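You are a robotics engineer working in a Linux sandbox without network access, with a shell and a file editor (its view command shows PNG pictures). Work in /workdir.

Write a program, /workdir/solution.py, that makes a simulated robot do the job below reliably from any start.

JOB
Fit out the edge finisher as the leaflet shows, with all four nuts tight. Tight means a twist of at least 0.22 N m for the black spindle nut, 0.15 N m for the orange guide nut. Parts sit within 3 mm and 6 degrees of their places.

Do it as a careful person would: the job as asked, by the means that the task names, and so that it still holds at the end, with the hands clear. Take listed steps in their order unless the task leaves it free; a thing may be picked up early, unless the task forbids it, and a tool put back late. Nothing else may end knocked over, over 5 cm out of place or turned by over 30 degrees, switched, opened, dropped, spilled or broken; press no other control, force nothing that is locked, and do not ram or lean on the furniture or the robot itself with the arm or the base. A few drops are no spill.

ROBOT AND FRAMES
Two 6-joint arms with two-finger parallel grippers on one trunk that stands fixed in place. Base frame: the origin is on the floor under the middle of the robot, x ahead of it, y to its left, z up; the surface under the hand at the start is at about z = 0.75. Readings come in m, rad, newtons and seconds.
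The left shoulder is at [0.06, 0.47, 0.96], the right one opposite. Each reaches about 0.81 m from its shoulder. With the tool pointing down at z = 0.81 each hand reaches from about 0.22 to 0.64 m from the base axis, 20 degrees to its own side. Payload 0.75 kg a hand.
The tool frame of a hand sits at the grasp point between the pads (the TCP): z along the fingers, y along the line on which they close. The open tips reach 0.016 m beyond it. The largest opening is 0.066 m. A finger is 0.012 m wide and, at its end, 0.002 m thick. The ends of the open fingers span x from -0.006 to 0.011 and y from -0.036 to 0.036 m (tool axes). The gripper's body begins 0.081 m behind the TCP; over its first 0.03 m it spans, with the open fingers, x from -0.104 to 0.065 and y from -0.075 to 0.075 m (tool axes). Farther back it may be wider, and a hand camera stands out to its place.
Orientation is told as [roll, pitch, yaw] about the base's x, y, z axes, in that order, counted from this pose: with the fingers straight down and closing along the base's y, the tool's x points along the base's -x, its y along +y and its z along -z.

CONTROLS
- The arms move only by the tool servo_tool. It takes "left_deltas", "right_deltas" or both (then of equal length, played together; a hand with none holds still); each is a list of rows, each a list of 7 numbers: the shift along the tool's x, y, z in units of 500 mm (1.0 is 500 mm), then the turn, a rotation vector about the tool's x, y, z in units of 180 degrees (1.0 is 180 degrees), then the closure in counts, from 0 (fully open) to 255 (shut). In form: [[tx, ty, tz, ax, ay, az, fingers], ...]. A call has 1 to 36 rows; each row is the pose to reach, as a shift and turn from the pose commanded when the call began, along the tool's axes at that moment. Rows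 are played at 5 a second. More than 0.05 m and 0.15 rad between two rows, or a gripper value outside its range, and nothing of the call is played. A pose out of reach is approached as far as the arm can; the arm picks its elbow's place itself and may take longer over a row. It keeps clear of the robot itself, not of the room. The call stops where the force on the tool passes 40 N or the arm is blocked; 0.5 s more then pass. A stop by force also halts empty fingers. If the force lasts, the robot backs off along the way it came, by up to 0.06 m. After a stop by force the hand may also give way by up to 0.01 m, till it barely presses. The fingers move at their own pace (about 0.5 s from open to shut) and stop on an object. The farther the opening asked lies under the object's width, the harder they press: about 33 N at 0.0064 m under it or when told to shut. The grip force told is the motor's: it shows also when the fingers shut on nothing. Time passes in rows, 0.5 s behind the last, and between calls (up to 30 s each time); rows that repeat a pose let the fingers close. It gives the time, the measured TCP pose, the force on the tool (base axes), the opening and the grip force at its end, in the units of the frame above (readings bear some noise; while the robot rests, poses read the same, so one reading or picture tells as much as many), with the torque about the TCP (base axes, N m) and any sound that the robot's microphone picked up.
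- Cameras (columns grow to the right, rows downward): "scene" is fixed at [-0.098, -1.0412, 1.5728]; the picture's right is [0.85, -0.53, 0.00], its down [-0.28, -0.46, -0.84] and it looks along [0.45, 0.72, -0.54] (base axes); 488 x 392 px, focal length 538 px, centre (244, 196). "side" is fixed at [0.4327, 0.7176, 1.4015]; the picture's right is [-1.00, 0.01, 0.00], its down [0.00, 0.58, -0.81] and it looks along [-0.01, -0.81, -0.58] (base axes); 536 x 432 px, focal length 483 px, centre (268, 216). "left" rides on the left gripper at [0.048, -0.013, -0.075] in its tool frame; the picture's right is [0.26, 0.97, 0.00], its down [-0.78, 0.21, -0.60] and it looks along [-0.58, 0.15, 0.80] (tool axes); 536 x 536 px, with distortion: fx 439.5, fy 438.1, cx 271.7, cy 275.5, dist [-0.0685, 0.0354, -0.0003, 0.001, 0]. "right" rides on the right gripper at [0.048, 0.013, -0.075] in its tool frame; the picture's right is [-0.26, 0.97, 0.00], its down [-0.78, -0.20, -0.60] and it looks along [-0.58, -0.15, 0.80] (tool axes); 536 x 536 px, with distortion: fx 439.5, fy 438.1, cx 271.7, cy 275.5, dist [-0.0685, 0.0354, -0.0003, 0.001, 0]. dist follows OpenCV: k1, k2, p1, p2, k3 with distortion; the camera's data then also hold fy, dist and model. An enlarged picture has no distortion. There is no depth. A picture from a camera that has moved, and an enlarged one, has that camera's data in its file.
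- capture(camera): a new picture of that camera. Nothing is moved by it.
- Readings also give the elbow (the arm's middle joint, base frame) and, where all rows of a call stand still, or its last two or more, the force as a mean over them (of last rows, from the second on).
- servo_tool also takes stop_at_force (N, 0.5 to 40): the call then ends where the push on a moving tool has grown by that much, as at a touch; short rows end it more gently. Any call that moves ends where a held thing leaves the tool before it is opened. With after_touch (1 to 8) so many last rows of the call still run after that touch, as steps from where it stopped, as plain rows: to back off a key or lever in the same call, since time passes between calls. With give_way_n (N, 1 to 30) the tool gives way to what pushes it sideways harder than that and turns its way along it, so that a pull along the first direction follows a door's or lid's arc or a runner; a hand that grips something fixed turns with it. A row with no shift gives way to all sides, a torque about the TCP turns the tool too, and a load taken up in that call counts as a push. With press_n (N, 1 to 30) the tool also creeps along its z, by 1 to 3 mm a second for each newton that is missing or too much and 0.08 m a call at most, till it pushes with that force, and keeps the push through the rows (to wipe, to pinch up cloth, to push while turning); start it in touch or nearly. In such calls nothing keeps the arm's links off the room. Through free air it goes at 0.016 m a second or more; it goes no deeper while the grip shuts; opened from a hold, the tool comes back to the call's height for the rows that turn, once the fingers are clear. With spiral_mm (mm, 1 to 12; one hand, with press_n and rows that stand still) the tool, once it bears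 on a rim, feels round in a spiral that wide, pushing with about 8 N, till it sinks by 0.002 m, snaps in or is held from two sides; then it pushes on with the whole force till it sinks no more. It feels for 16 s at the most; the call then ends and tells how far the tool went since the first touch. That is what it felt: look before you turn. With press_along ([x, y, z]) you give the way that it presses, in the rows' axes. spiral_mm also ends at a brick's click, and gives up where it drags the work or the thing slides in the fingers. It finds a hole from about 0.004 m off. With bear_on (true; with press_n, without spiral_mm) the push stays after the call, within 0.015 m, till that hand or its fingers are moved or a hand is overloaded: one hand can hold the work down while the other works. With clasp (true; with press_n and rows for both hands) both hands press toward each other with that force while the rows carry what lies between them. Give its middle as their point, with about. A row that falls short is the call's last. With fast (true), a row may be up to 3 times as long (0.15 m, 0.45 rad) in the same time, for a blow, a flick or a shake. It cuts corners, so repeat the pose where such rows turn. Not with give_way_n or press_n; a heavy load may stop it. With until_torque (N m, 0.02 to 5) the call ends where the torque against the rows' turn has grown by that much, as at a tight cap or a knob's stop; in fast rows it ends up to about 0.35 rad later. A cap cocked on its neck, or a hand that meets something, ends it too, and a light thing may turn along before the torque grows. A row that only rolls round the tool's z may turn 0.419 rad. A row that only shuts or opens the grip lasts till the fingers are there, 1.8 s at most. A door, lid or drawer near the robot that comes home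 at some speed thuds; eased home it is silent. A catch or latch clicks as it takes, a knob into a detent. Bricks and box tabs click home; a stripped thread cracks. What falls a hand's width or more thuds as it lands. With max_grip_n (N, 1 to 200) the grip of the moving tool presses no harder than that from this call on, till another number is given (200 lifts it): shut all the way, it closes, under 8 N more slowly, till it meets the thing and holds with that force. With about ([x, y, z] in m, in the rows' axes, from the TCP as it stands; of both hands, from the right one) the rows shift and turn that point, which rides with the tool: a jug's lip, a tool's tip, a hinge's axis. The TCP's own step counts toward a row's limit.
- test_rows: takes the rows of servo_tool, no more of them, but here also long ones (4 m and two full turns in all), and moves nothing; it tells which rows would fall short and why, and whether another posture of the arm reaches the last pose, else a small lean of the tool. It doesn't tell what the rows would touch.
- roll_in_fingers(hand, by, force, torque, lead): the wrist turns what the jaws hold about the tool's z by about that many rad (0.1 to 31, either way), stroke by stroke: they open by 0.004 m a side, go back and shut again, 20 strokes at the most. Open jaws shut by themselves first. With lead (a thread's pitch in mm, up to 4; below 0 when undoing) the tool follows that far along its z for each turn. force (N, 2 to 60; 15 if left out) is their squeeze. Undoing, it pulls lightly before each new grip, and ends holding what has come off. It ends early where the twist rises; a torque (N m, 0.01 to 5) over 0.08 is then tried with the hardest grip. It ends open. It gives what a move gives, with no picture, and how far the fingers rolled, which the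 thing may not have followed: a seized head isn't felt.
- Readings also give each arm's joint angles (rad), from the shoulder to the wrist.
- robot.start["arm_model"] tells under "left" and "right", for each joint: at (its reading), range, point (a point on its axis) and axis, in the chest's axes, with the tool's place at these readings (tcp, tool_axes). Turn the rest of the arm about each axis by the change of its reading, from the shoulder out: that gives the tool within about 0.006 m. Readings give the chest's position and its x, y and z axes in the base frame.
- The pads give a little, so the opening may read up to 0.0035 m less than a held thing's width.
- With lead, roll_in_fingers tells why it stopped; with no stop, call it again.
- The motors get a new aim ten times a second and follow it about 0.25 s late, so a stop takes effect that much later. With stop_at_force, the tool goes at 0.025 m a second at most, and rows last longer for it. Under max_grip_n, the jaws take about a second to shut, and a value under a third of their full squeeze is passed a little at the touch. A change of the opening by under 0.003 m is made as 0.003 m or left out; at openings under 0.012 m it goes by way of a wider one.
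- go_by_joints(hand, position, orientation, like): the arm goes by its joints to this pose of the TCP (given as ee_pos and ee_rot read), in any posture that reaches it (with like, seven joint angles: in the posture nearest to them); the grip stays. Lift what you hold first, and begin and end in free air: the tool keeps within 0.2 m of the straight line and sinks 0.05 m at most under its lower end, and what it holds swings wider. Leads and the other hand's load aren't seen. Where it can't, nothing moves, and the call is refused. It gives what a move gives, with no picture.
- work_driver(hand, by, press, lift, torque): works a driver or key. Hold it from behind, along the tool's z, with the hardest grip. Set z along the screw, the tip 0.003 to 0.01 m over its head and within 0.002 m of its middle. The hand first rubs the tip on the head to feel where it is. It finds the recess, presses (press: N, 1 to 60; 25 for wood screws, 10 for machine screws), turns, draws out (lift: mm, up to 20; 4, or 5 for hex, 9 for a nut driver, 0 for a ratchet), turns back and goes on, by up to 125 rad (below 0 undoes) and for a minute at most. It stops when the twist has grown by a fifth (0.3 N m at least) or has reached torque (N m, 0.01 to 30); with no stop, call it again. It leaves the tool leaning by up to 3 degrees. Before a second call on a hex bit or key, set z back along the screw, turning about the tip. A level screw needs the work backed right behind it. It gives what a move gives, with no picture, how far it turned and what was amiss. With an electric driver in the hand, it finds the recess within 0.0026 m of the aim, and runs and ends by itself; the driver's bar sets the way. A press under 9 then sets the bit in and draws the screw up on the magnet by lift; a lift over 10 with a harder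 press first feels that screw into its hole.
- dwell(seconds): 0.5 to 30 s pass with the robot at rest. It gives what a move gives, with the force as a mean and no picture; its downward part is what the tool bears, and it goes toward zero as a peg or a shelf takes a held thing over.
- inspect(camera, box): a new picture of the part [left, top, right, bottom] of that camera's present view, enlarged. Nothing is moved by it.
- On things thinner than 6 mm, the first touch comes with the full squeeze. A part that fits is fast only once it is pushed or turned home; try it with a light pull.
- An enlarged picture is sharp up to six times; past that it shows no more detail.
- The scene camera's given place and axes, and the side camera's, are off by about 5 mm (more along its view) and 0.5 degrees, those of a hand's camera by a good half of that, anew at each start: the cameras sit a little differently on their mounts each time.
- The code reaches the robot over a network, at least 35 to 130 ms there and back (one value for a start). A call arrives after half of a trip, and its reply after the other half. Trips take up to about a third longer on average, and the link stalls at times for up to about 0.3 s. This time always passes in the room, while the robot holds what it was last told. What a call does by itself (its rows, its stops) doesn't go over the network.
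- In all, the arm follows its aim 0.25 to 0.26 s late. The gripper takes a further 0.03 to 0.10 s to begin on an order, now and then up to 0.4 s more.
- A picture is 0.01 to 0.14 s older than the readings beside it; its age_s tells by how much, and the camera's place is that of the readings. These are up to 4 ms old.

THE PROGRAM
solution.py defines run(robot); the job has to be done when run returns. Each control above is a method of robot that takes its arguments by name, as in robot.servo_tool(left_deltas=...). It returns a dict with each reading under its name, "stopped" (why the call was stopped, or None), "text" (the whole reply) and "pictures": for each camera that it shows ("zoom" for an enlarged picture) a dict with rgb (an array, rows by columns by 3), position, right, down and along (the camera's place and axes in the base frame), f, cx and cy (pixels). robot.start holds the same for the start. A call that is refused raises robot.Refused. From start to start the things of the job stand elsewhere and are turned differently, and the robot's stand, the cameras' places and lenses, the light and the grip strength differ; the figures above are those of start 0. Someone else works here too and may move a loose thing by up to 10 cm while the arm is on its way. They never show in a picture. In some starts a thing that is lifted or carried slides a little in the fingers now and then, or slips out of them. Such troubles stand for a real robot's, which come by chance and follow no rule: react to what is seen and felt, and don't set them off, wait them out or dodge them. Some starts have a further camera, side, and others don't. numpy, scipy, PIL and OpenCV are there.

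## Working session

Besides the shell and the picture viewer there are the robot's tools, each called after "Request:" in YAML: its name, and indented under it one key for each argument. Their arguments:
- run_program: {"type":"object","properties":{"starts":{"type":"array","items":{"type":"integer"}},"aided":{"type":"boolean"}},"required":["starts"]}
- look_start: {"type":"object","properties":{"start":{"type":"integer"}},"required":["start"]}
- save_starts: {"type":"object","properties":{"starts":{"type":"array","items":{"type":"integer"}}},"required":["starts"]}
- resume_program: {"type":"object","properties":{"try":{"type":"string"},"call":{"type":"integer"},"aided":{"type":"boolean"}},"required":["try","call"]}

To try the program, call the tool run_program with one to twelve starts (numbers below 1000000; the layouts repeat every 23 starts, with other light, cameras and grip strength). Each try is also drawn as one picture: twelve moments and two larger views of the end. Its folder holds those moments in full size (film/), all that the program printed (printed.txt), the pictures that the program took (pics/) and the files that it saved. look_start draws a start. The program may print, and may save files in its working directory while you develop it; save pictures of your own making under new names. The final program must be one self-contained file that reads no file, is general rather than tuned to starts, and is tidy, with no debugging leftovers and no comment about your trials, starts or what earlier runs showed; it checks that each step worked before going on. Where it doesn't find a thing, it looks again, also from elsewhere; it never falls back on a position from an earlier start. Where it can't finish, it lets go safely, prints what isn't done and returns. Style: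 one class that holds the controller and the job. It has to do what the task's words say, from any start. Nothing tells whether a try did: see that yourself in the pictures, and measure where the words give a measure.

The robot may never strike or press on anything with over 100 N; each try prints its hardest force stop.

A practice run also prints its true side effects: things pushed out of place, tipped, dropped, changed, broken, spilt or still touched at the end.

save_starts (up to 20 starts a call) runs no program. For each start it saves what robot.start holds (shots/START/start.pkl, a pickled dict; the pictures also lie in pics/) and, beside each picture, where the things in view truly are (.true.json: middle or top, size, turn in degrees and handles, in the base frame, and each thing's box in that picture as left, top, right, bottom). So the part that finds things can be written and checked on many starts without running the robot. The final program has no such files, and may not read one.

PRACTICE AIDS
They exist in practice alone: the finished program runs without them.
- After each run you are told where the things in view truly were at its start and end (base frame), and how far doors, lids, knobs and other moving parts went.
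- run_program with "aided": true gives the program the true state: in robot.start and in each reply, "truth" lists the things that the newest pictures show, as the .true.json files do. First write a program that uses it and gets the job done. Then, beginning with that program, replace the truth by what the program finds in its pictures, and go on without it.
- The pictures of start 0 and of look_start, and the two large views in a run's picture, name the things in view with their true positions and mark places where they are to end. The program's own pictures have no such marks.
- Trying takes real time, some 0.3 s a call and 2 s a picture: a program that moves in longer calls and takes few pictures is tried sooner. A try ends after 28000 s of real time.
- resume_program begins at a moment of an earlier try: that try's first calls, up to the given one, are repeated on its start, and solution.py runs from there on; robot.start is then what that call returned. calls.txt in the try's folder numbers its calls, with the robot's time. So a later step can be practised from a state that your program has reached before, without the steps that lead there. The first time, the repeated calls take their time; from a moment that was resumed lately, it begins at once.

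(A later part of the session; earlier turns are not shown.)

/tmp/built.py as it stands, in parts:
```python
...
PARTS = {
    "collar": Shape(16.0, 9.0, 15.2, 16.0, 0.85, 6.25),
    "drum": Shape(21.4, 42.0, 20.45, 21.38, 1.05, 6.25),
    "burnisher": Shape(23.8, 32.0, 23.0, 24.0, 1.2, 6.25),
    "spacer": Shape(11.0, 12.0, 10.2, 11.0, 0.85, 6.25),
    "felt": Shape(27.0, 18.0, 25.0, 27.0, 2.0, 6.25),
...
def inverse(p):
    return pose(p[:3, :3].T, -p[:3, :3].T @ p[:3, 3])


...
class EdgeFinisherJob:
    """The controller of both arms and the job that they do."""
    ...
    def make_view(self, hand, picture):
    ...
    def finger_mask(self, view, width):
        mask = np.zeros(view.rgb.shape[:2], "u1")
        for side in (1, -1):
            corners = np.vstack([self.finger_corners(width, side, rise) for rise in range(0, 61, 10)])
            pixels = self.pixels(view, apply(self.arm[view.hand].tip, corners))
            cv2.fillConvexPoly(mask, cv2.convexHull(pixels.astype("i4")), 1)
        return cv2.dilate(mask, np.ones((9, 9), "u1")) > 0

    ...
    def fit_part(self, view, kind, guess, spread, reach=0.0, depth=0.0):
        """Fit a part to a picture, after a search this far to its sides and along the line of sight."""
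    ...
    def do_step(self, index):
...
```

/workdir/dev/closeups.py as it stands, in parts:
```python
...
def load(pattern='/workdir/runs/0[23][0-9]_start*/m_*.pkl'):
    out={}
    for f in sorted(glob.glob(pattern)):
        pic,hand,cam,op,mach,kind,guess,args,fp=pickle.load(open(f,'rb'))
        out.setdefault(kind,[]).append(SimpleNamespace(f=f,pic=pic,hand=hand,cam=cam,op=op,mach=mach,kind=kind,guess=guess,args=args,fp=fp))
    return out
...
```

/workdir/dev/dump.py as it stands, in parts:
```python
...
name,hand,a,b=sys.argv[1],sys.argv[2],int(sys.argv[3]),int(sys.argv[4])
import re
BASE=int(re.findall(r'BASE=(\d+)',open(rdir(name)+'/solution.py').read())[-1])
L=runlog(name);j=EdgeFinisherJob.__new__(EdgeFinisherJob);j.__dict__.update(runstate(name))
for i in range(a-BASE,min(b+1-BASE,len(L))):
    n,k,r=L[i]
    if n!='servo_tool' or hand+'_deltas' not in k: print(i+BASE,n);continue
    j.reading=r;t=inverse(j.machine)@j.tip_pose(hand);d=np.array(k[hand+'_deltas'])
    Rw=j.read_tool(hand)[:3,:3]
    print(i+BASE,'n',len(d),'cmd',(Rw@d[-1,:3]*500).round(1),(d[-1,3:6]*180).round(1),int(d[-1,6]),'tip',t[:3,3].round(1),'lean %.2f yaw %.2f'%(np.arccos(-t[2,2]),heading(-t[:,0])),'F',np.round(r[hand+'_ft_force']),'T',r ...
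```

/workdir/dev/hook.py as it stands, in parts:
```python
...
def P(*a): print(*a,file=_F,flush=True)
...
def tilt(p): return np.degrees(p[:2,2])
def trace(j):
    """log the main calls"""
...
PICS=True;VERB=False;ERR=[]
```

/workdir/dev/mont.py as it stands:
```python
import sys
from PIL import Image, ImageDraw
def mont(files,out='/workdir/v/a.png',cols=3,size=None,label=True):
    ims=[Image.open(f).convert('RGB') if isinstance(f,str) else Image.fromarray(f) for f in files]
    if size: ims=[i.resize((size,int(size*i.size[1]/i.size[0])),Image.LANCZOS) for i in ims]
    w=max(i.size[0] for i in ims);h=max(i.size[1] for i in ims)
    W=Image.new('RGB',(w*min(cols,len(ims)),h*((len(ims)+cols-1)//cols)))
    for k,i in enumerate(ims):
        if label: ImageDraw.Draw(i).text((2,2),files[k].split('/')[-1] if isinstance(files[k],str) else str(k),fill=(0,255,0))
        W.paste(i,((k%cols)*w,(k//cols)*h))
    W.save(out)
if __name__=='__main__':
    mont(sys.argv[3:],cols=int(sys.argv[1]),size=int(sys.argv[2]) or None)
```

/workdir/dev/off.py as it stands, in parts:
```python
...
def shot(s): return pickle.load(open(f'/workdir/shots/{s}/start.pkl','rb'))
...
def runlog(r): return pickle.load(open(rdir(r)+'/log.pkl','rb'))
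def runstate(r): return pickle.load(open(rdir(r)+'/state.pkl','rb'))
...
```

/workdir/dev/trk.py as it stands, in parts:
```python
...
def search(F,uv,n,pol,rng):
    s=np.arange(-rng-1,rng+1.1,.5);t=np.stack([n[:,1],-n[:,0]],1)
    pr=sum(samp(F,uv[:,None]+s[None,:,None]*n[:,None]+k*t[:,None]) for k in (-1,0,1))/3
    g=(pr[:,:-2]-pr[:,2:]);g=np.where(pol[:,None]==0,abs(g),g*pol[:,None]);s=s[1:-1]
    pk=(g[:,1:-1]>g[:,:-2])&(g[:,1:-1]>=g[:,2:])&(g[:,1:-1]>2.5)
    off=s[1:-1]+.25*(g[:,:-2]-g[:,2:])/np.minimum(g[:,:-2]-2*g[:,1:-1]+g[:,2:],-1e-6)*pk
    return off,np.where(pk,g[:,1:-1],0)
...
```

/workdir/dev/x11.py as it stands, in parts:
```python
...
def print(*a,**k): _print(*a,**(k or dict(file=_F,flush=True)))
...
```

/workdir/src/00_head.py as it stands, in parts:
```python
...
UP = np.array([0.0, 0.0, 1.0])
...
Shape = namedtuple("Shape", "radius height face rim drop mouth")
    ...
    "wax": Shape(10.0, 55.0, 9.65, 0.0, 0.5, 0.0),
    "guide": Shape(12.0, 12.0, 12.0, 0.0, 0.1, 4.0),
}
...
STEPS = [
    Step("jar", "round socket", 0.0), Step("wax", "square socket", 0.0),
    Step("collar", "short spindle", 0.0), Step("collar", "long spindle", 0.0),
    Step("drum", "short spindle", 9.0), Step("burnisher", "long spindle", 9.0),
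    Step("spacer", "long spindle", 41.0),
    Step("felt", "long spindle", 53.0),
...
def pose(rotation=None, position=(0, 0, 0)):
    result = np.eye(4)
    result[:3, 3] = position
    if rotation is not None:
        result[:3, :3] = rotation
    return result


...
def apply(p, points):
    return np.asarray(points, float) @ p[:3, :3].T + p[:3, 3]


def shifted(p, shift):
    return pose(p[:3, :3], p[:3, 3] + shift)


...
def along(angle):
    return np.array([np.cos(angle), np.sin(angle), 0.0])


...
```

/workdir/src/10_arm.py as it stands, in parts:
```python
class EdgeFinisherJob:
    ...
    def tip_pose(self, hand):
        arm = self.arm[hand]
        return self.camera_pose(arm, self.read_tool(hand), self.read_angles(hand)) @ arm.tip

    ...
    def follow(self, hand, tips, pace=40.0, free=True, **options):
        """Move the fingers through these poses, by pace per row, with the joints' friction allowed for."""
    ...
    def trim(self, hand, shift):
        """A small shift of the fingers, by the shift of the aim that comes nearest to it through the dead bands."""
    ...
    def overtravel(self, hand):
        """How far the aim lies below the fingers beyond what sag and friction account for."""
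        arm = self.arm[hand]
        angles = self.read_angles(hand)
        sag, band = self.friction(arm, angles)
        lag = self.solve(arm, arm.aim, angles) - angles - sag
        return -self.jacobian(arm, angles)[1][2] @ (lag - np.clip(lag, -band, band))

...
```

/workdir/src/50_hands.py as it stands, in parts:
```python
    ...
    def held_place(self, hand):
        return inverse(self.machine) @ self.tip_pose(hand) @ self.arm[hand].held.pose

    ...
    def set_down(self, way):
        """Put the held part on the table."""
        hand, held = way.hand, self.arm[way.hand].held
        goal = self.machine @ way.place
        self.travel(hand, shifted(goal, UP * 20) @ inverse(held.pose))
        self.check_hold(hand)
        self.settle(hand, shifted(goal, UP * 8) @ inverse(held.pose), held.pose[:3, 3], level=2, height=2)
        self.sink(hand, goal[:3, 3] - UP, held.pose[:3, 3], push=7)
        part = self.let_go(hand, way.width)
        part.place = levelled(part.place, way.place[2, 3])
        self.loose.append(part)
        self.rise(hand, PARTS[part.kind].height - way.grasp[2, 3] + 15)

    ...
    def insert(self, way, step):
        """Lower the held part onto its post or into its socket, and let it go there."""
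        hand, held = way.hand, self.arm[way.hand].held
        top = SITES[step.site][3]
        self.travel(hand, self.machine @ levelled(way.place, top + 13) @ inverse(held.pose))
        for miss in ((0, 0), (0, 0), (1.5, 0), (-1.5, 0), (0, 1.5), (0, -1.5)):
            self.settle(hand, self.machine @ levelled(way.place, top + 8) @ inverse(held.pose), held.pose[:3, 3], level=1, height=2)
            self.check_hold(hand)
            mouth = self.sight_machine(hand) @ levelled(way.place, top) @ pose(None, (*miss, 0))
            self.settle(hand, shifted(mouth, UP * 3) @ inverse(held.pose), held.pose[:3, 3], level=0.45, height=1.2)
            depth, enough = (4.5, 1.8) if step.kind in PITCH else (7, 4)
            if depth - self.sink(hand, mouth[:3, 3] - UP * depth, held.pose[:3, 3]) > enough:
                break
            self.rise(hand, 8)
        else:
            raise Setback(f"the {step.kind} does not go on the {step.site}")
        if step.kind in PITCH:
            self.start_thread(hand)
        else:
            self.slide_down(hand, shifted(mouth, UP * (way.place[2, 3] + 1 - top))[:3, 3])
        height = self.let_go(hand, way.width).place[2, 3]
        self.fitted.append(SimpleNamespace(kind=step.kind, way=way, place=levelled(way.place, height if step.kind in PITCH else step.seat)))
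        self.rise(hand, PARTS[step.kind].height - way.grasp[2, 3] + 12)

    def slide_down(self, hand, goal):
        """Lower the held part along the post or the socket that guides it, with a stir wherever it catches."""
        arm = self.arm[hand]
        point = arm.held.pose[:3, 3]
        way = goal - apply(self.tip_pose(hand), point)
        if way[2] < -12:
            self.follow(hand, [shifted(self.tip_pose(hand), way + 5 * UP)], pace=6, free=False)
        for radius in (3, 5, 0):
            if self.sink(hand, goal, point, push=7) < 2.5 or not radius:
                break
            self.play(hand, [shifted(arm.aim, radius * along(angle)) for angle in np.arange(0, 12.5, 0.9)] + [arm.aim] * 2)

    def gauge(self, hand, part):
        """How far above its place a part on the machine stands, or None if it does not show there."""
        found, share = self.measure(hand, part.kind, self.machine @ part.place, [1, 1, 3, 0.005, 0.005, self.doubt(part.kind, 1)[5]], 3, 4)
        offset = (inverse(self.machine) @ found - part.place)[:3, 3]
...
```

```bash
cd /workdir; for r in 038_start0 038_start4 038_start10 038_start6 039_start6 037_start4; do echo == $r; grep -A14 "PLAN guide" runs/$r/o.txt | cut -c1-190 | grep -v "^SAVED" | head -16; done
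```

```text
== 038_start0
#97 PLAN guide studs right lean 0.00 z 3.5 from [-177.  -22.] yaw 1.36 w 42 c 0.0 to [-60.   0.   0.] yaw 1.57 c 0.2 
#101    locate d [ 0.6 -1.3  0.3] [-0.1  0.  -0. ] share 0.87 at [-175.3  -21.9  -51.7] tilt [-0.1  0. ] w 41.9 ([0.269, -0.113, 0.756], -102.0, 0)
#111    check_hold d [ 0.8  1.2 -0.1] [-0.3  0.2  0. ] share 0.89 at [-175.5  -20.2  -28.6] tilt [0.  0.4] w 23.0 ([0.269, -0.112, 0.779], -102.0, 0)
#116    check_hold d [1.  0.2 0.2] [-0.1  0.2 -0. ] share 0.87 at [-60.2   0.8  34.7] tilt [0.2 0.3] w 23.0 ([0.384, -0.091, 0.843], -90.0, 0)
#117    sight [0. 0. 0.] [0. 0. 0.]
#133    sink left 0.5 in 10 F [6.0, 11.0, 3.0] [-59.9   1.2  19.1]
#136    sink left 0.6 in 2 F [1.0, 2.0, 3.0] [-59.4   1.9   1.6]
#136    let go at [-59.4   1.9   1.6] tilt [-0.  -0.6] F [1.0, 2.0, 3.0]
#141    gauge d [ 1.6 -0.5 -0.1] [-0.8  0.3  0.2] share 0.85 at [-59.3   1.6  -0.1] tilt [-0.9  0.3] w 41.9 ([0.385, -0.09, 0.808], -90.0, 0)
#141 PLAN orange nut left stud left lean 0.00 z 5.0 from [-162.  296.] yaw -0.87 w 43 c 0.0 to [-60.  95.  22.] yaw -0.87 c 0.2 
#147    locate d [ 0.7 -0.5  0. ] [-0.1  0.  -0.1] share 0.81 at [-161.7  295.2  -52. ] tilt [0.1 0. ] w 43.0 ([0.283, 0.206, 0.758], -2.0, 0)
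#153    check_hold d [0.1 0.3 0.6] [-0.   0.3 -0. ] share 0.78 at [-162.4  295.8  -27. ] tilt [ 0.4 -0.1] w 23.2 ([0.282, 0.206, 0.782], -3.0, 0)
#159    check_hold d [-0.1  0.2  0.2] [ 0.  -0.2 -0. ] share 0.80 at [-60.1  96.   33.9] tilt [ 0.2 -0.2] w 23.2 ([0.385, 0.006, 0.843], -3.0, 0)
#160    sight [-0.17 -0.44  0.07] [-0.01 -0.01  0.03]
== 038_start4
#93 PLAN guide studs right lean 0.10 z 3.8 from [-189. -140.] yaw 1.60 w 42 c 0.2 to [-60.   0.   0.] yaw 1.57 c 0.3 
#97    locate d [1.2 0.  0. ] [-0.   0.2 -0. ] share 0.89 at [-188.8 -138.4  -52. ] tilt [-0.   0.2] w 42.0 ([0.256, -0.13, 0.756], 92.0, 0)
#107    check_hold d [0.6 1.5 0.5] [ 0.1  0.1 -0.1] share 0.88 at [-191.6 -138.   -28.2] tilt [0.2 0.4] w 23.1 ([0.254, -0.129, 0.78], 92.0, 0)
#112    check_hold d [ 0.7 -0.1 -0.2] [-0.   0.1 -0. ] share 0.85 at [-59.7   0.4  32.5] tilt [-0.   0.3] w 23.1 ([0.385, 0.009, 0.841], 90.0, 0)
#113    sight [0. 0. 0.] [0. 0. 0.]
#122    sink left -1.7 in 6 F [5.0, 11.0, 1.0] [-60.7   0.8  16.9]
#125    sink left -0.4 in 2 F [-7.0, -7.0, 1.0] [-60.8   1.2   0.6]
#125    let go at [-60.8   1.2   0.6] tilt [0.8 0.1] F [-7.0, -7.0, 1.0]
#130    gauge d [ 0.6  0.8 -0.4] [0.  0.2 0. ] share 0.83 at [-60.6   0.6  -0.4] tilt [0.  0.2] w 40.0 ([0.384, 0.009, 0.808], 90.0, 0)
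#130 PLAN orange nut left stud left lean 0.00 z 5.0 from [-90. 218.] yaw -0.70 w 43 c 0.0 to [-60.  95.  22.] yaw -0.87 c 0.0 
#136    locate d [-0.2 -0.4  0.4] [ 0. -0.  0.] share 0.78 at [-90.8 217.4 -51.6] tilt [-0.1 -0. ] w 43.0 ([0.355, 0.227, 0.758], -11.0, 0)
#142    check_hold d [-0.3  0.8  0.7] [-0.2  0.1  0. ] share 0.75 at [-89.7 218.  -26.6] tilt [0.2 0.1] w 23.8 ([0.356, 0.228, 0.783], -11.0, 0)
#148    check_hold d [ 0.2 -0.3 -0.2] [-0.1 -0.1  0. ] share 0.81 at [-59.6  95.2  33.9] tilt [ 0.2 -0.1] w 23.8 ([0.386, 0.105, 0.843], -20.0, 0)
#149    sight [-0.02 -0.28 -0.24] [-0.01  0.    0.02]
== 038_start10
#123 PLAN guide studs left lean 0.30 z 4.5 from [-166.  177.] yaw -1.24 w 42 c 1.2 to [-60.   0.   0.] yaw -1.57 c 3.8 
#128    locate d [ 0.5 -0.8  0.5] [-0.  0.  0.] share 0.87 at [-166.2  176.4  -51.5] tilt [ 0. -0.] w 42.1 ([0.33, 0.137, 0.756], 109.0, 0)
#138    check_hold d [ 0.8 -0.2 -0. ] [ 0.  -0.2  0.2] share 0.87 at [-167.   175.9  -29.5] tilt [0. 0.] w 23.0 ([0.328, 0.137, 0.778], 109.0, 0)
#143    check_hold d [ 1.5 -0.2  0.1] [-0.2  0.2 -0.1] share 0.85 at [-59.1  -1.3  35.5] tilt [ 0.3 -0.3] w 23.0 ([0.436, -0.04, 0.843], 90.0, 0)
#144    sight [0. 0. 0.] [0. 0. 0.]
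#154    sink left 0.3 in 6 F [4.0, -6.0, -3.0] [-60.5  -0.4  18.9]
#159    sink left -0.6 in 4 F [-9.0, 12.0, 1.0] [-60.1  -1.2   0.4]
#159    let go at [-60.1  -1.2   0.4] tilt [-0.   0.1] F [-9.0, 12.0, 1.0]
#164    gauge d [ 1.5 -0.4 -0.2] [ 0.  -0.1 -0.2] share 0.86 at [-60.2  -1.5  -0.2] tilt [-0.   0.1] w 42.1 ([0.435, -0.04, 0.808], 90.0, 0)
#164 PLAN orange nut left stud left lean 0.00 z 5.0 from [-25. 197.] yaw -0.70 w 43 c 0.0 to [-60.  95.  22.] yaw -0.70 c 0.1 
#169    locate d [ 0.4 -0.6 -0. ] [0.  0.1 0. ] share 0.75 at [-25.5 196.1 -52. ] tilt [ 0.1 -0.1] w 42.1 ([0.47, 0.157, 0.758], 160.0, 0)
#178    check_hold d [-0.4  1.4 -0.1] [-0.1  0.7 -0. ] share 0.76 at [-23.5 198.1 -28.2] tilt [ 0.7 -0.4] w 23.4 ([0.472, 0.158, 0.782], 159.0, 0)
#184    check_hold d [0.3 0.1 0.1] [-0.  -0.1 -0. ] share 0.76 at [-59.5  95.7  33.3] tilt [-0.3  0. ] w 23.4 ([0.436, 0.056, 0.843], 159.0, 1)
#185    sight [-0.15 -0.77 -0.19] [-0.01  0.02  0.12]
== 038_start6
#97 PLAN guide studs right lean 0.00 z 3.5 from [-144.  128.] yaw 1.73 w 42 c 0.1 to [-60.   0.   0.] yaw 1.57 c 0.2 
#101    locate d [ 3.5 -1.  -0.2] [-0.  -0.1  0.1] share 0.86 at [-144.   131.3  -52.2] tilt [-0.  -0.1] w 42.1 ([0.301, 0.039, 0.756], 99.0, 0)
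#101 PLAN guide studs right lean 0.00 z 3.5 from [-144.  131.] yaw 1.74 w 42 c 0.1 to [-60.   0.   0.] yaw 1.57 c 0.2 
#104    locate d [-0.5  0.3 -0. ] [ 0.1 -0.1  0. ] share 0.88 at [-144.3  130.7  -52. ] tilt [ 0.1 -0.1] w 42.1 ([0.301, 0.039, 0.756], 99.0, 0)
#111    check_hold d [-0.8 -0.6  0.9] [ 0.3 -0.   0.1] share 0.87 at [-143.7  129.7  -28.8] tilt [0.4 0.1] w 23.0 ([0.301, 0.038, 0.779], 100.0, 0)
#117    check_hold d [ 0.2  0.1 -0.3] [0.  0.1 0. ] share 0.84 at [-59.4  -0.4  34.2] tilt [-0.3 -0.4] w 23.0 ([0.385, -0.091, 0.842], 90.0, 1)
#118    sight [0. 0. 0.] [0. 0. 0.]
#124    sink left 0.4 in 4 F [-6.0, -5.0, 2.0] [-59.6  -0.   19. ]
#129    sink left 6.6 in 4 F [-11.0, -12.0, 14.0] [-58.4   0.8   7.6]
#129    let go at [-58.4   0.8   7.6] tilt [-1.3 -1.7] F [-11.0, -12.0, 14.0]
#134    gauge d [-4.6 -1.   8.1] [-0.2  0.3 -0.1] share 0.69 at [-58.8  -4.6   8.1] tilt [-0.2  0.3] w 42.1 ([0.386, -0.09, 0.816], 90.0, 0)
Setback: the guide does not sit at its place on the studs.
Traceback (most recent call last):
  File "solution.py", line 1588, in run
    try: experiment(job,rec)
         ~~~~~~~~~~^^^^^^^^^
== 039_start6
#97 PLAN guide studs right lean 0.00 z 3.5 from [-145.  129.] yaw 1.73 w 42 c 0.1 to [-60.   0.   0.] yaw 1.57 c 0.2 
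#101    locate d [ 2.2 -0.6 -0.4] [-0.1 -0.1  0.1] share 0.87 at [-144.3  131.1  -52.4] tilt [-0.1 -0.1] w 42.1 ([0.301, 0.039, 0.756], 99.0, 0)
#108    check_hold d [-1.4  0.4  1.4] [-0.1 -0.1 -0.1] share 0.87 at [-145.2  128.9  -27.9] tilt [0.1 0.2] w 23.0 ([0.3, 0.038, 0.779], 99.0, 0)
#113    check_hold d [ 0.3 -0.2 -0.8] [-0.1  0.1 -0. ] share 0.83 at [-60.1   0.6  33.7] tilt [-0.1  0.1] w 23.0 ([0.384, -0.09, 0.842], 90.0, 0)
#114    sight [0. 0. 0.] [0. 0. 0.]
#122    sink left 0.4 in 6 F [-7.0, -7.0, -1.0] [-58.8   0.3  19. ]
#126    sink left 0.5 in 3 F [-2.0, -1.0, 5.0] [-60.    0.2   1.5]
#126    let go at [-60.    0.2   1.5] tilt [-1.2 -1.2] F [-2.0, -1.0, 5.0]
#131    gauge d [ 0.5  0.2 -0.2] [ 0.1 -0.1 -0.1] share 0.80 at [-60.    0.5  -0.2] tilt [ 0.1 -0.1] w 42.1 ([0.385, -0.091, 0.808], 90.0, 0)
#131 PLAN orange nut left stud right lean 0.10 z 5.3 from [-104. -202.] yaw 0.52 w 43 c 0.1 to [-60.  95.  22.] yaw 1.05 c 0.1 
#136    locate d [-0.2 -0.1 -0.1] [-0.1  0.   0. ] share 0.75 at [-103.8 -201.8  -52.1] tilt [-0.   0.1] w 42.1 ([0.341, -0.292, 0.758], -140.0, 0)
#142    check_hold d [-0.2 -0.3  0.2] [ 0.2  0.3 -0. ] share 0.81 at [-105.  -202.6  -27.6] tilt [0.6 0. ] w 23.5 ([0.34, -0.293, 0.782], -139.0, 0)
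#149    check_hold d [-0.5  0.2  0. ] [-0.1  0.2 -0. ] share 0.77 at [-60.2  94.8  34.3] tilt [-0.2 -0.1] w 23.5 ([0.384, 0.004, 0.843], -109.0, 1)
#150    sight [0. 0. 0.] [0. 0. 0.]
== 037_start4
#3801 PLAN guide studs right lean 0.00 z 3.5 from [-189. -139.] yaw 1.60 w 42 c 0.1 to [-60.   0.   0.] yaw 1.57 c 2.8 
#3805    locate d [ 1.3  0.1 -0.1] [ 0.   0.2 -0.1] share 0.89 at [-189.  -138.2  -52.1] tilt [-0.   0.2] w 41.9 ([0.256, -0.13, 0.756], 92.0, 0)
#3814    check_hold d [ 0.1  0.  -0. ] [-0.3  0.1 -0. ] share 0.88 at [-190.1 -137.9  -28.7] tilt [-0.1  0.4] w 23.0 ([0.255, -0.129, 0.779], 91.0, 0)
#3818    check_hold d [0.3 0.1 0.2] [ 0.   0.1 -0.1] share 0.86 at [-60.2   0.6  35.7] tilt [0.4 0.1] w 23.0 ([0.385, 0.009, 0.844], 90.0, 1)
#3819    sight [0. 0. 0.] [0. 0. 0.]
#3834    sink left -0.2 in 10 F [9.0, 19.0, 0.0] [-60.5   0.6  18.4]
#3838    sink left -0.5 in 3 F [-4.0, -5.0, 3.0] [-60.4   0.8   0.5]
#3838    let go at [-60.4   0.8   0.5] tilt [-0.3 -1.3] F [-4.0, -5.0, 3.0]
#3843    gauge d [ 0.8  0.4 -0.1] [-0.6  0.3  0.3] share 0.86 at [-60.2   0.8  -0.1] tilt [-0.6  0.3] w 35.0 ([0.385, 0.009, 0.808], 90.0, 0)
#3843 PLAN orange nut left stud left lean 0.00 z 5.0 from [-90. 218.] yaw -0.70 w 43 c 0.0 to [-60.  95.  22.] yaw -0.87 c 0.0 
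#3849    locate d [-0.4 -0.4  0.4] [ 0.  -0.1  0. ] share 0.82 at [-91.  217.6 -51.6] tilt [-0.1  0. ] w 43.2 ([0.355, 0.227, 0.758], -11.0, 0)
#3856    check_hold d [-0.3  0.2  1. ] [-0.2  0.1 -0. ] share 0.76 at [-89.6 216.9 -25.3] tilt [0.  0.2] w 23.8 ([0.356, 0.226, 0.784], -11.0, 0)
#3860    check_hold d [ 0.5 -0.5 -0.3] [ 0.  -0.5 -0. ] share 0.78 at [-60.3  94.5  34.9] tilt [-0.3  0.2] w 23.8 ([0.385, 0.104, 0.845], -21.0, 0)
#3861    sight [-0.33  0.01 -0.23] [-0.    0.    0.03]
```

```bash
cd /workdir; ls runs/037_start4 | grep -E "38[0-4]" ; cat dev/off.py; cat dev/mk.sh; python - <<'E'
import cv2,numpy as np
ims=[cv2.imread('/workdir/runs/037_start4/o_%d.jpg'%k) for k in (3805,3818)]
cv2.imwrite('/workdir/v/a.png',np.hstack(ims))
E
```

```text
m_3805.pkl
m_3814.pkl
m_3818.pkl
m_3843.pkl
m_3849.pkl
o_3805.jpg
o_3814.jpg
o_3818.jpg
o_3843.jpg
o_3849.jpg
import sys,pickle,glob,types,numpy as np,cv2,time,json
sys.path.insert(0,'/workdir/dev')
from mont import mont
np.set_printoptions(linewidth=200,suppress=True,precision=2)
_src=''.join(open(f).read() for f in sorted(glob.glob('/workdir/src/[0-8]*.py')))
open('/tmp/built.py','w').write(_src)
exec(compile(_src,'/tmp/built.py','exec'))
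def job(start):
    return EdgeFinisherJob(SimpleNamespace(start=start,Refused=Exception))
def shot(s): return pickle.load(open(f'/workdir/shots/{s}/start.pkl','rb'))
def rdir(r): return glob.glob(f'/workdir/runs/{r:03d}_*')[0] if isinstance(r,int) else f'/workdir/runs/{r}'
def runlog(r): return pickle.load(open(rdir(r)+'/log.pkl','rb'))
def runstate(r): return pickle.load(open(rdir(r)+'/state.pkl','rb'))
def overlay(j,view,rel,edges,scale=1):
    pts,tan,pol=edges(inverse(rel)[:3,3]);seen,px,n=j.project_edges(view,rel,pts,tan);ok=j.in_sight(view,seen,px)
    im=cv2.resize(view.rgb.astype('u1'),None,fx=scale,fy=scale,interpolation=cv2.INTER_CUBIC)
    for p in px[ok]: cv2.circle(im,tuple(((p+.5)*scale).astype(int).tolist()),1,(0,255,0),-1)
    return im
def at(j,L,i):
    while 'left_ee_pos' not in L[i][2]: i-=1
    j.reading=L[i][2]
NAMES={'steel collar':'collar','sanding drum':'drum','grooved burnisher':'burnisher','brass spacer':'spacer','felt buff':'felt','strap guide':'guide','beeswax stick':'wax','little gum jar':'jar','black spindle nut':'black nut','orange guide nut':'orange nut'}
def survey(name):
    d=f'/workdir/runs/{name}/';L=pickle.load(open(d+'log.pkl','rb'));j=job(L[0][2]);st=pickle.load(open(d+'state.pkl','rb'))
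    for h,a in st.pop('arm').items(): j.arm[h].__dict__.update(a.__dict__)
    j.__dict__.update(st)
    vs=[]
    for o in pickle.load(open(d+'views.pkl','rb')):
        v=j.make_view(o.hand,o.picture);v.hand,v.tool,v.angles,v.camera,v.blocked,v.tag=o.hand,o.tool,o.angles,o.camera,o.blocked,o.tag;vs.append(v)
    T=[(NAMES[t['name']],np.array(t['centre'])*1000,np.radians(t['yaw'])) for t in L[0][2]['truth'] if t['name'] in NAMES]
    return j,vs,T
#!/bin/bash
cd /workdir; cat src/[0-8]*.py dev/hook.py "$@" > solution.py; python3 -m py_compile solution.py; date
```

View /workdir/v/a.png

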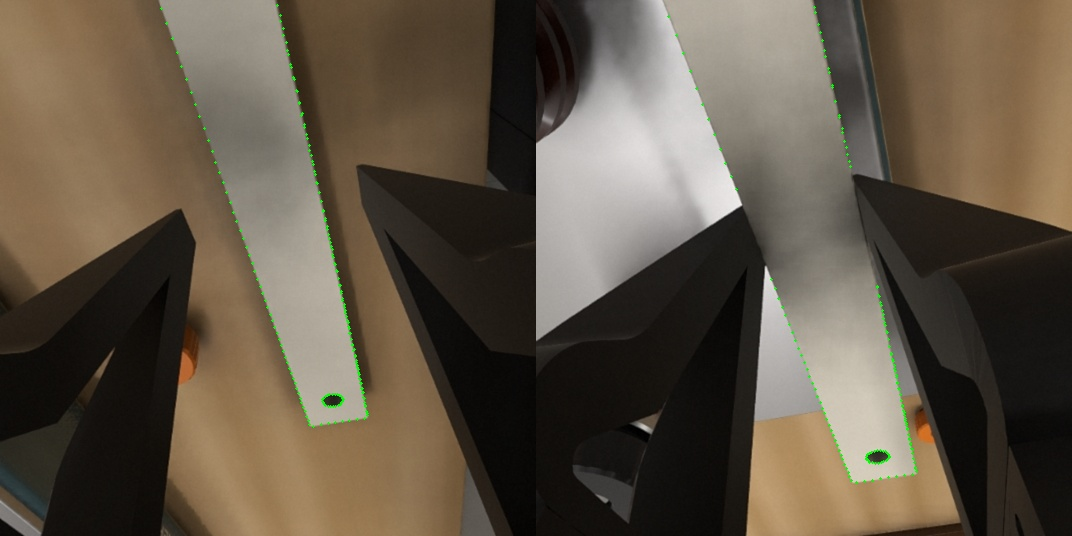

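```bash
cd /workdir/dev; cat > g3.py <<'E'
from off import *
L=runlog('037_start4');j=EdgeFinisherJob.__new__(EdgeFinisherJob);j.__dict__.update(runstate('037_start4'))
j.robot=SimpleNamespace(start=shot(4));j.reading=L[-1][2] if 'left_ee_pos' in L[-1][2] else j.reading
j.fitted=[]
for k in (3805,3814,3818,3843):
    pic,hand,cam,w,machine,kind,guess,a,res=pickle.load(open(f'/workdir/runs/037_start4/m_{k}.pkl','rb'))
    v=j.make_view(hand,pic);v.camera=cam;v.blocked=j.finger_mask(v,w);j.machine=machine
    for face in (12,11.9,11.8):
        PARTS['guide']=PARTS['guide']._replace(face=face)
        f=j.fit_part(v,'guide',res,[3,3,3,.02,.02,.03]);m=inverse(machine)@cam@f.pose
        print(k,face,m[:3,3].round(2),np.degrees(m[:2,2]).round(2),round(f.share,3),np.sqrt(np.diag(np.linalg.inv(f.information)))[:3].round(2))
E
python g3.py; cat ../shots/4/pics/*side*.true.json | python -c "
import json,sys
d=json.load(sys.stdin)
for t in (d if isinstance(d,list) else d.get('things',d)): print(str(t)[:260])" | head -30
```

```text
3805 12 [-188.94 -138.57  -51.94] [-0.69  0.1 ] 0.889 [0.39 0.03 0.18]
3805 11.9 [-189.03 -139.67  -51.05] [-0.65  0.13] 0.887 [0.39 0.03 0.18]
3805 11.8 [-189.1 -140.8  -50.1] [-0.76  0.18] 0.884 [0.39 0.03 0.18]
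3814 12 [-190.11 -137.92  -28.72] [-0.17  0.36] 0.883 [0.36 0.03 0.13]
3814 11.9 [-190.19 -139.01  -28.02] [-0.16  0.39] 0.881 [0.36 0.03 0.13]
3814 11.8 [-190.25 -140.11  -27.36] [-0.18  0.38] 0.878 [0.36 0.03 0.13]
3818 12 [-60.22   0.58  35.66] [0.38 0.13] 0.859 [0.37 0.03 0.13]
3818 11.9 [-60.3   -0.48  36.29] [0.39 0.13] 0.859 [0.37 0.03 0.13]
3818 11.8 [-60.42  -1.64  37.09] [0.34 0.19] 0.859 [0.37 0.03 0.13]
3843 12 [-60.13   0.96  -0.06] [-0.85  0.41] 0.859 [0.4  0.04 0.19]
3843 11.9 [-60.25  -0.22   0.95] [-0.96  0.45] 0.861 [0.4  0.03 0.19]
3843 11.8 [-60.36  -1.34   1.81] [-0.87  0.44] 0.859 [0.4  0.03 0.2 ]
{'name': 'steel collar', 'centre': [0.292, 0.232, 0.754], 'size': [0.032, 0.032, 0.009], 'yaw': 123.0, 'tilt': 0, 'foot_top_z': [0.75, 0.759], 'box': [286, 147, 298, 157]}
{'name': 'sanding drum', 'centre': [0.537, 0.274, 0.771], 'size': [0.043, 0.043, 0.042], 'yaw': -158.0, 'tilt': 0, 'foot_top_z': [0.75, 0.792], 'box': [365, 172, 384, 193]}
{'name': 'steel collar', 'centre': [0.222, 0.315, 0.754], 'size': [0.032, 0.032, 0.009], 'yaw': -121.0, 'tilt': 0, 'foot_top_z': [0.75, 0.759], 'box': [285, 119, 296, 129]}
{'name': 'steel collar', 'centre': [0.339, -0.15, 0.754], 'size': [0.032, 0.032, 0.009], 'yaw': -97.0, 'tilt': 0, 'foot_top_z': [0.75, 0.759], 'box': [207, 248, 220, 261]}
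{'name': 'grooved burnisher', 'centre': [0.336, 0.019, 0.766], 'size': [0.048, 0.048, 0.032], 'yaw': 171.0, 'tilt': 0, 'foot_top_z': [0.75, 0.782], 'box': [247, 195, 265, 216]}
{'name': 'brass spacer', 'centre': [0.415, -0.317, 0.756], 'size': [0.022, 0.022, 0.012], 'yaw': -12.0, 'tilt': 0, 'foot_top_z': [0.75, 0.762], 'box': [182, 320, 193, 331]}
{'name': 'felt buff', 'centre': [0.698, -0.209, 0.759], 'size': [0.054, 0.054, 0.018], 'yaw': -83.0, 'tilt': 0, 'foot_top_z': [0.75, 0.768], 'box': [306, 355, 333, 383]}
{'name': 'steel collar', 'centre': [0.494, -0.183, 0.754], 'size': [0.032, 0.032, 0.009], 'yaw': -91.0, 'tilt': 0, 'foot_top_z': [0.75, 0.759], 'box': [246, 295, 260, 310]}
{'name': 'strap guide', 'centre': [0.256, -0.13, 0.756], 'size': [0.22, 0.024, 0.012], 'yaw': 92.0, 'tilt': 0, 'foot_top_z': [0.75, 0.762], 'box': [160, 198, 226, 265]}
{'name': 'beeswax stick', 'centre': [0.617, -0.217, 0.777], 'size': [0.02, 0.02, 0.055], 'yaw': -55.0, 'tilt': 0, 'foot_top_z': [0.75, 0.805], 'box': [282, 337, 292, 353]}
{'name': 'little gum jar', 'centre': [0.344, 0.161, 0.77], 'size': [0.034, 0.034, 0.04], 'yaw': 165.0, 'tilt': 0, 'foot_top_z': [0.75, 0.79], 'box': [285, 164, 298, 180]}
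{'name': 'black spindle nut', 'centre': [0.327, 0.358, 0.758], 'size': [0.034, 0.034, 0.016], 'yaw': 0.0, 'tilt': 0, 'foot_top_z': [0.75, 0.766], 'box': [321, 125, 333, 136]}
{'name': 'orange guide nut', 'centre': [0.355, 0.227, 0.758], 'size': [0.025, 0.025, 0.016], 'yaw': -11.0, 'tilt': 0, 'foot_top_z': [0.75, 0.766], 'box': [304, 158, 313, 167]}
{'name': 'black spindle nut', 'centre': [0.336, -0.271, 0.758], 'size': [0.034, 0.034, 0.016], 'yaw': 46.0, 'tilt': 0, 'foot_top_z': [0.75, 0.766], 'box': [169, 281, 184, 297]}
{'name': 'orange guide nut', 'centre': [0.309, -0.072, 0.758], 'size': [0.025, 0.025, 0.016], 'yaw': 13.0, 'tilt': 0, 'foot_top_z': [0.75, 0.766], 'box': [220, 220, 230, 231]}
{'name': 'leaflet', 'centre': [0.736, 0.085, 0.883], 'size': [0.42, 0.193, 0.265], 'yaw': -89.0, 'tilt': 0, 'foot_top_z': [0.75, 1.015], 'box': [320, 166, 514, 379]}
```

```bash
cd /workdir; python - <<'E'
import re
def sub(f,a,b):
    s=open(f).read();assert s.count(a)==1,(f,a,s.count(a));open(f,'w').write(s.replace(a,b))
def method(f,name,new):
    s=open(f).read();m=re.search(r'    (@staticmethod\n    )?def %s\(.*?(?=\n    def |\n    @static|\n    # ---|\Z)'%name,s,re.S);assert m,name
    open(f,'w').write(s[:m.start()]+new.strip('\n')+'\n'+s[m.end():])
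open('dev/ed.py','w').write('''import re
def sub(f,a,b):
    f='/workdir/src/'+f;s=open(f).read();assert s.count(a)==1,(f,a,s.count(a));open(f,'w').write(s.replace(a,b))
def method(f,name,new):
    f='/workdir/src/'+f;s=open(f).read();m=re.search(r'    (@staticmethod\\n    )?def %s\\(.*?(?=\\n    def |\\n    @static|\\n    # ---|\\Z)'%name,s,re.S);assert m,name
    open(f,'w').write(s[:m.start()]+new.strip('\\n')+'\\n'+s[m.end():])
''')
E
cd dev; python - <<'E'
from ed import *
sub('00_head.py','"guide": Shape(12.0, 12.0, 12.0, 0.0, 0.1, 4.0)','"guide": Shape(12.0, 12.0, 11.9, 0.0, 0.1, 4.0)')
method('10_arm.py','sink','''
    def sink(self, hand, goal, point, push=7.0, guided=np.inf):
        """Lower a point that rides with the fingers to the goal, and tell how far above it stays.

        It is not steered on the last, guided part of its way.
        """
        limit, sidesteps, left = max(self.overtravel(hand), 0) + push, 4, []
        for _ in range(30):
            error = goal - apply(self.tip_pose(hand), point)
            if error[2] > -0.8 or self.overtravel(hand) > limit or (len(left) > 4 and left[-5] + error[2] < 0.6):
                break
            sideways = np.clip(0.85 * error[:2], -2, 2) * (-error[2] > guided)
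            if sidesteps and np.linalg.norm(sideways) > 0.8:
                sidesteps -= 1
                self.trim(hand, np.r_[sideways, 0])
            else:
                left.append(-error[2])
                self.trim(hand, np.r_[sideways, max(error[2], -2.5)])
        return apply(self.tip_pose(hand), point)[2] - goal[2]
''')
sub('50_hands.py','held.pose[:3, 3], push=7)\n        part','held.pose[:3, 3])\n        part')
sub('50_hands.py','self.sink(hand, mouth[:3, 3] - UP * depth, held.pose[:3, 3]) > enough','self.sink(hand, mouth[:3, 3] - UP * depth, held.pose[:3, 3], 10, depth + 0.3) > enough')
method('50_hands.py','slide_down','''
    def slide_down(self, hand, goal):
        """Lower the held part along the post or the socket that guides it; where it catches, ease off and sway it."""
        point = self.arm[hand].held.pose[:3, 3]
        way = goal - apply(self.tip_pose(hand), point)
        tip = shifted(self.tip_pose(hand), way)
        if way[2] < -12:
            self.follow(hand, [shifted(tip, 5 * UP)], pace=6, free=False)
        for sway in (2.5, 3.5, 4.5, 0):
            left = self.sink(hand, goal, point)
            if left < 2.5 or not sway:
                break
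            self.follow(hand, [shifted(tip, sway * np.sin(0.8 * k) * along(0.2 * k) + UP * max(left + 4 - 0.3 * k, 0))
                               for k in range(33)], free=False)
''')
E
cat > x13.py <<'E'
_print=print
def print(*a,**k): _print(*a,**(k or dict(file=_F,flush=True)))
def experiment(j,rec):
    global ATTEMPTS,PICS
    ATTEMPTS=1;PICS=False
    trace(j)
    C=EdgeFinisherJob;sd=C.slide_down
    def slide_down(s,hand,goal):
        point=s.arm[hand].held.pose[:3,3];tip=shifted(s.tip_pose(hand),goal-apply(s.tip_pose(hand),point))
        for k,a in enumerate(np.arange(0,6.2,np.pi/4)):
            P('--- cycle',k)
            s.follow(hand,[shifted(tip,UP*15)],pace=6,free=False)
            s.follow(hand,[shifted(tip,UP*14+4*along(a))],pace=6,free=False)
            s.follow(hand,[shifted(tip,UP*4+4*along(a))],pace=6,free=False)
            P('   pushed to',s.held_place(hand)[:3,3].round(1),tilt(s.held_place(hand)).round(1))
            n=len(s.robot.log);sd(s,hand,goal);P('   =>',s.held_place(hand)[:3,3].round(1),len(s.robot.log)-n)
    C.slide_down=slide_down
    S=list(STEPS)
    STEPS[:]=[S[i] for i in (12,13,14,2,4,8,10,3,5,6,7,9,11,0,1)]
    j.do_step(0)
E
cd ..; dev/res.sh 039_start4 mid.pkl dev/x13.py
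```

```text
RESUME='/workdir/runs/039_start4/mid.pkl';RESUME0='/workdir/runs/039_start4/log.pkl';BASE=93
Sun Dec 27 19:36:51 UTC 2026
```

Request:
resume_program:
  try: "039_start4"
  call: 93
  aided: true

```text
start 4: the program ran to its end; ended at 248 s after 90 calls; force stops 0; side effects: none; picture: runs/040_start4/film.png
truly, at the start (base frame, m): steel collar middle [0.292, 0.232, 0.754], turned 123.0 degrees; sanding drum middle [0.537, 0.274, 0.771], turned -158.0 degrees; steel collar middle [0.222, 0.315, 0.754], turned -121.0 degrees; steel collar middle [0.339, -0.15, 0.754], turned -97.0 degrees; grooved burnisher middle [0.336, 0.019, 0.766], turned 171.0 degrees; brass spacer middle [0.415, -0.317, 0.756], turned -12.0 degrees; felt buff middle [0.698, -0.209, 0.759], turned -83.0 degrees; steel collar middle [0.494, -0.183, 0.754], turned -91.0 degrees; strap guide middle [0.256, -0.13, 0.756], turned 92.0 degrees; beeswax stick middle [0.617, -0.217, 0.777], turned -55.0 degrees; little gum jar middle [0.344, 0.161, 0.77], turned 165.0 degrees; black spindle nut middle [0.327, 0.358, 0.758], turned 0.0 degrees; orange guide nut middle [0.355, 0.227, 0.758], turned -11.0 degrees; black spindle nut middle [0.336, -0.271, 0.758], turned 46.0 degrees; orange guide nut middle [0.309, -0.072, 0.758], turned 13.0 degrees; leaflet middle [0.736, 0.085, 0.883], turned -89.0 degrees
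truly, at the end (base frame, m): steel collar middle [0.292, 0.232, 0.754], turned 123.0 degrees; sanding drum middle [0.537, 0.274, 0.771], turned -158.0 degrees; steel collar middle [0.222, 0.315, 0.754], turned -121.0 degrees; steel collar middle [0.339, -0.15, 0.754], turned -97.0 degrees; grooved burnisher middle [0.336, 0.019, 0.766], turned 171.0 degrees; brass spacer middle [0.415, -0.317, 0.756], turned -12.0 degrees; felt buff middle [0.698, -0.209, 0.759], turned -83.0 degrees; steel collar middle [0.494, -0.183, 0.754], turned -91.0 degrees; strap guide middle [0.385, 0.009, 0.808], turned 90.0 degrees; beeswax stick middle [0.617, -0.217, 0.777], turned -55.0 degrees; little gum jar middle [0.344, 0.161, 0.77], turned 165.0 degrees; black spindle nut middle [0.327, 0.358, 0.758], turned 0.0 degrees; orange guide nut middle [0.355, 0.227, 0.758], turned -11.0 degrees; black spindle nut middle [0.336, -0.271, 0.758], turned 46.0 degrees; orange guide nut middle [0.309, -0.072, 0.758], turned 13.0 degrees; care tray middle [0.396, 0.5, 0.764], turned -90.0 degrees
```

```bash
cd /workdir; cut -c1-170 runs/040_start4/o.txt
```

```text
#93 PLAN guide studs right lean 0.10 z 3.8 from [-189. -140.] yaw 1.60 w 42 c 0.2 to [-60.   0.   0.] yaw 1.57 c 0.3 
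#97    locate d [1.1 0.4 0.1] [ 0.   0.1 -0. ] share 0.88 at [-189.  -138.5  -51.9] tilt [0.  0.1] w 42.0 ([0.256, -0.13, 0.756], 92.0, 0)
#106    check_hold d [-0.8 -1.4  0.8] [-0.2  0.1 -0.1] share 0.88 at [-187.9 -139.4  -28. ] tilt [-0.1  0.4] w 23.0 ([0.258, -0.13, 0.779], 92.0, 0)
#111    check_hold d [ 0.9  0.1 -0.3] [-0.   0.1  0. ] share 0.86 at [-59.7   0.4  33.8] tilt [0.1 0.2] w 23.0 ([0.385, 0.01, 0.842], 90.0, 0)
#112    sight [0. 0. 0.] [0. 0. 0.]
#120    sink left -0.7 in 5 F [3.0, 3.0, 2.0] [-60.6   0.1  17.9]
--- cycle 0
   pushed to [-59.    1.1   8.3] [ 0.2 -0.2]
#126    !! force right [-16.5, -19.8, 12.8]
#126    sink left 7.0 in 3 F [-16.0, -20.0, 13.0] [-58.7   2.    8. ]
#128    sink left 0.0 in 1 F [-10.0, -12.0, 0.0] [-59.3   0.4   1. ]
   => [-59.3   0.4   1. ] 5
--- cycle 1
   pushed to [-58.8   2.1   8.3] [ 0.1 -0.1]
#134    !! force right [-19.3, -25.2, 15.0]
#135    sink left 7.1 in 4 F [-10.0, -15.0, 19.0] [-58.8   2.4   8.1]
#137    sink left 0.0 in 1 F [-8.0, -9.0, -0.0] [-59.4   0.2   1. ]
   => [-59.4   0.2   1. ] 6
--- cycle 2
   pushed to [-59.2   2.    4.5] [0.2 0.3]
#142    sink left 0.2 in 2 F [-2.0, -3.0, 7.0] [-59.2   1.9   1.2]
   => [-59.2   1.9   1.2] 2
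--- cycle 3
   pushed to [-60.7   2.1   8.2] [-0.2 -0.1]
#148    sink left 7.0 in 3 F [0.0, -4.0, 21.0] [-60.4   2.3   8. ]
#150    sink left 0.8 in 1 F [-10.0, -11.0, 0.0] [-59.3   0.2   1.8]
   => [-59.3   0.2   1.8] 5
--- cycle 4
   pushed to [-61.3   0.    9.3] [-0.6 -0.8]
#158    sink left -1.3 in 5 F [-9.0, -16.0, 9.0] [-60.3   1.9  -0.3]
   => [-60.3   1.9  -0.3] 5
--- cycle 5
   pushed to [-61.    0.    9.3] [-0.7 -1.3]
#165    sink left -1.0 in 4 F [-5.0, -7.0, 3.0] [-60.9   0.2   0. ]
   => [-60.9   0.2   0. ] 4
--- cycle 6
   pushed to [-60.7   0.    7.5] [-0.5 -1.1]
#172    sink left -1.5 in 4 F [-9.0, -10.0, 5.0] [-60.5   0.2  -0.5]
   => [-60.5   0.2  -0.5] 4
--- cycle 7
   pushed to [-60.6  -0.3   7.9] [-0.1 -0.9]
#178    sink left -0.3 in 3 F [-8.0, -9.0, 2.0] [-60.3   0.2   0.7]
   => [-60.3   0.2   0.7] 3
#178    let go at [-60.3   0.2   0.7] tilt [ 0.  -0.5] F [-8.0, -9.0, 2.0]
#183    gauge d [-0.2  0.1  0.5] [-0.4  0.2  0.2] share 0.85 at [-59.9  -0.2   0.5] tilt [-0.4  0.2] w 40.0 ([0.385, 0.009, 0.808], 90.0, 0)
follow errors mean [-0.26  0.43  0.2 ] sd [1.54 1.42 1.92] 37
```

```bash
cd /workdir/dev; sed -i 's/^print(j.arm.*//' p1.py; (python p1.py 0 1 2 3 4 5 > /tmp/a1.txt 2>&1 &  python p1.py 6 7 8 9 10 11 > /tmp/a2.txt 2>&1; wait); cat /tmp/a1.txt /tmp/a2.txt | cut -c1-900; cat p4.py | head -70
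```

```text
0 [445. -91.] 5s jarL0.3 c1+2; waxR0.0 c0+0; collarR0.1 c0+1; collarR-0.1 c0+3 g5; drumR0.2 c1+1; burnisherR0.2 c1+1; spacerR0.0 c0+0; feltR0.0 c0+0; collarL0.4 c2+2; FAIL there is no room to take the collar to its place[array([134.,  40.])]; black nutR0.3 c1+1; [r0.1 2.9]; black nut>L0.0 c0+0; black nutR0.0 c0+0; [r0.0 4.8]; guideR-0.1 c0+0; orange nutL0.0 c0+0; [l0.0 4.8]; orange nutR0.0 c0+0; [r0.0 4.8]
1 [445. -90.] 4s FAIL there is no room to take the jar to its place[array([119., 123.])]; waxR0.3 c2+2; collarR0.1 c0+1; collarR-0.1 c0+3 g5; drumL0.4 c2+3; burnisherR0.0 c0+0; spacerR0.0 c0+0; feltR-0.1 c6+1; collarL0.4 c2+2; FAIL no collar is to be seen[]; black nutR0.1 c0+1; [r0.1 2.9]; black nutR0.0 c0+0; [r0.0 4.8]; FAIL there is no room to take the guide to its place[array([-123., -100.])]; orange nutL0.1 c0+0; [l0.0 4.8]; orange nutR0.0 c0+0; [r0.0 4.8]
2 [496. -40.] 3s jarL0.3 c1+2; waxR0.6 c6+6; collarL0.4 c2+2; collarR0.2 c1+3 g5; drumL0.4 c3+2; burnisherR0.2 c1+1; spacerR0.2 c1+1; feltR0.2 c1+1; collarL0.4 c2+2; collarR0.2 c2+1; black nutL0.4 c2+2; [l0.5 1.8]; black nutR0.2 c1+1; [r0.2 2.6]; guideR0.0 c1+2; orange nutL0.0 c0+0; [l0.0 4.8]; FAIL there is no room to take the orange nut to its place[array([144., -52.])]; [r0.0 4.8]
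3 [445. 112.] 5s jarL0.0 c0+0; waxL0.4 c6+6; collarL0.0 c0+0; collarL0.2 c1+3 g5; drumL0.1 c1+0; FAIL no burnisher is to be seen[]; spacerL0.1 c2+0; felt>R0.0 c0+0; feltL0.1 c0+0; collarL0.0 c0+0; collar>R0.1 c0+0; collarL0.1 c0+0; black nutL0.0 c0+0; [l0.0 4.8]; black nut>R0.0 c0+0; black nutL0.1 c0+0; [l0.0 4.8]; guideL-0.3 c11+4; orange nutL0.0 c0+0; [l0.0 4.8]; orange nutR0.2 c1+1; [l0.0 4.8]
4 [443.  12.] 3s jarL0.0 c0+0; waxR0.2 c1+1; collarL0.1 c0+0; collarR0.2 c1+3 g5; drumL0.1 c0+0; burnisherR0.2 c1+1; spacerR0.2 c1+1; feltR0.5 c5+3; collarL0.0 c0+1; collarR0.2 c1+1; black nutL0.1 c0+0; [l0.0 4.8]; black nutR0.2 c1+1; [r0.2 2.6]; guideR0.0 c0+3; orange nutL0.0 c0+0; [l0.0 4.8]; orange nutR0.0 c0+0; [r0.0 4.8]
5 [496.  63.] 5s jarL0.1 c0+0; waxR0.5 c3+8; collarL0.1 c0+0; collarL0.4 c2+4 g5; drumL0.2 c1+1; burnisherR0.5 c3+3; spacerR0.5 c3+3; feltR0.5 c3+3; collar>R0.0 c0+0; collarL0.1 c0+0; collarR0.5 c3+3; black nutL0.1 c0+0; [l0.0 4.8]; black nutR0.5 c3+3; [l0.5 1.6]; FAIL there is no room to take the guide to its place[array([-123.,    9.])]; orange nutL0.0 c0+0; [l0.0 4.8]; orange nutR0.1 c0+0; [r0.0 4.8]
6 [445. -92.] 5s jarL0.3 c1+2; waxR0.0 c0+0; collarR0.1 c0+1; collarR0.2 c1+3 g5; drumL0.4 c2+3; burnisherR0.0 c0+0; spacerR0.0 c0+0; feltR0.0 c0+0; collarL0.4 c2+2; collar>L0.2 c1+1; collarR0.0 c0+0; black nutR0.1 c0+1; [r0.1 2.9]; black nut>L0.3 c2+1; black nutR0.0 c0+0; [r0.0 4.8]; guideR0.0 c0+1; orange nutR0.1 c0+0; [l0.0 4.8]; orange nut>L0.0 c0+0; orange nutR0.0 c0+0; [r0.0 4.8]
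Traceback (most recent call last):
  File "/workdir/dev/p1.py", line 5, in <module>
    j,vs,_=survey(name)
           ~~~~~~^^^^^^
  File "<string>", line 28, in survey
FileNotFoundError: [Errno 2] No such file or directory: '/workdir/runs/026_start7/views.pkl'
__name__='x'
exec(open('/workdir/dev/p2.py').read())
def rots2(tilts,heads,rolls):
    T,H,Q=[a.ravel() for a in np.meshgrid(tilts,heads,rolls,indexing='ij')]
    R=(Rotation.from_euler('z',H[:,None])*Rotation.from_euler('y',-T[:,None])*Rotation.from_euler('z',Q[:,None])).as_matrix()@TOOL_DOWN
    return R,np.c_[H,T,Q]
for n,m,kind,p in CASES:
    j.machine=pose(None,(*m,802));j.loose=[];j.clutter[:]=-52;j.clutter[MAP[0]+185:]=(np.minimum(10*np.ceil(.21*np.arange(1,MAP[0]-183)),270)-52)[:,None]
    sh=PARTS[kind];relief=j.relief();c=apply(j.machine,(*p,-52));h='left' if c[1]>0 else 'right';out=[];s=j.arm[h].side
    for rolls in ([0],np.radians(np.arange(-180,180,15))):
      R,A=rots2(np.arange(0,1.,.03),np.radians(np.arange(-100,100,6)),rolls)
      for d in ((0,0,sh.height),(sh.radius-4,0,sh.height),(3,-s*(sh.radius+6),min(sh.height-3.5,15))):
        tips=np.tile(np.eye(4),(len(R),1,1));tips[:,:3,:3]=R
        tips[:,:3,3]=c+d+(4.9*R[:,:,0]*np.sign(R[:,2:,0])+2.2*R[:,:,1]*np.sign(R[:,2:,1]))
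        room=ev(h,tips,0,relief);k=room.argmax()
        out.append('%.1f %s'%(room[k],A[k].round(2).tolist()))
    print(n,kind,p,out)
```

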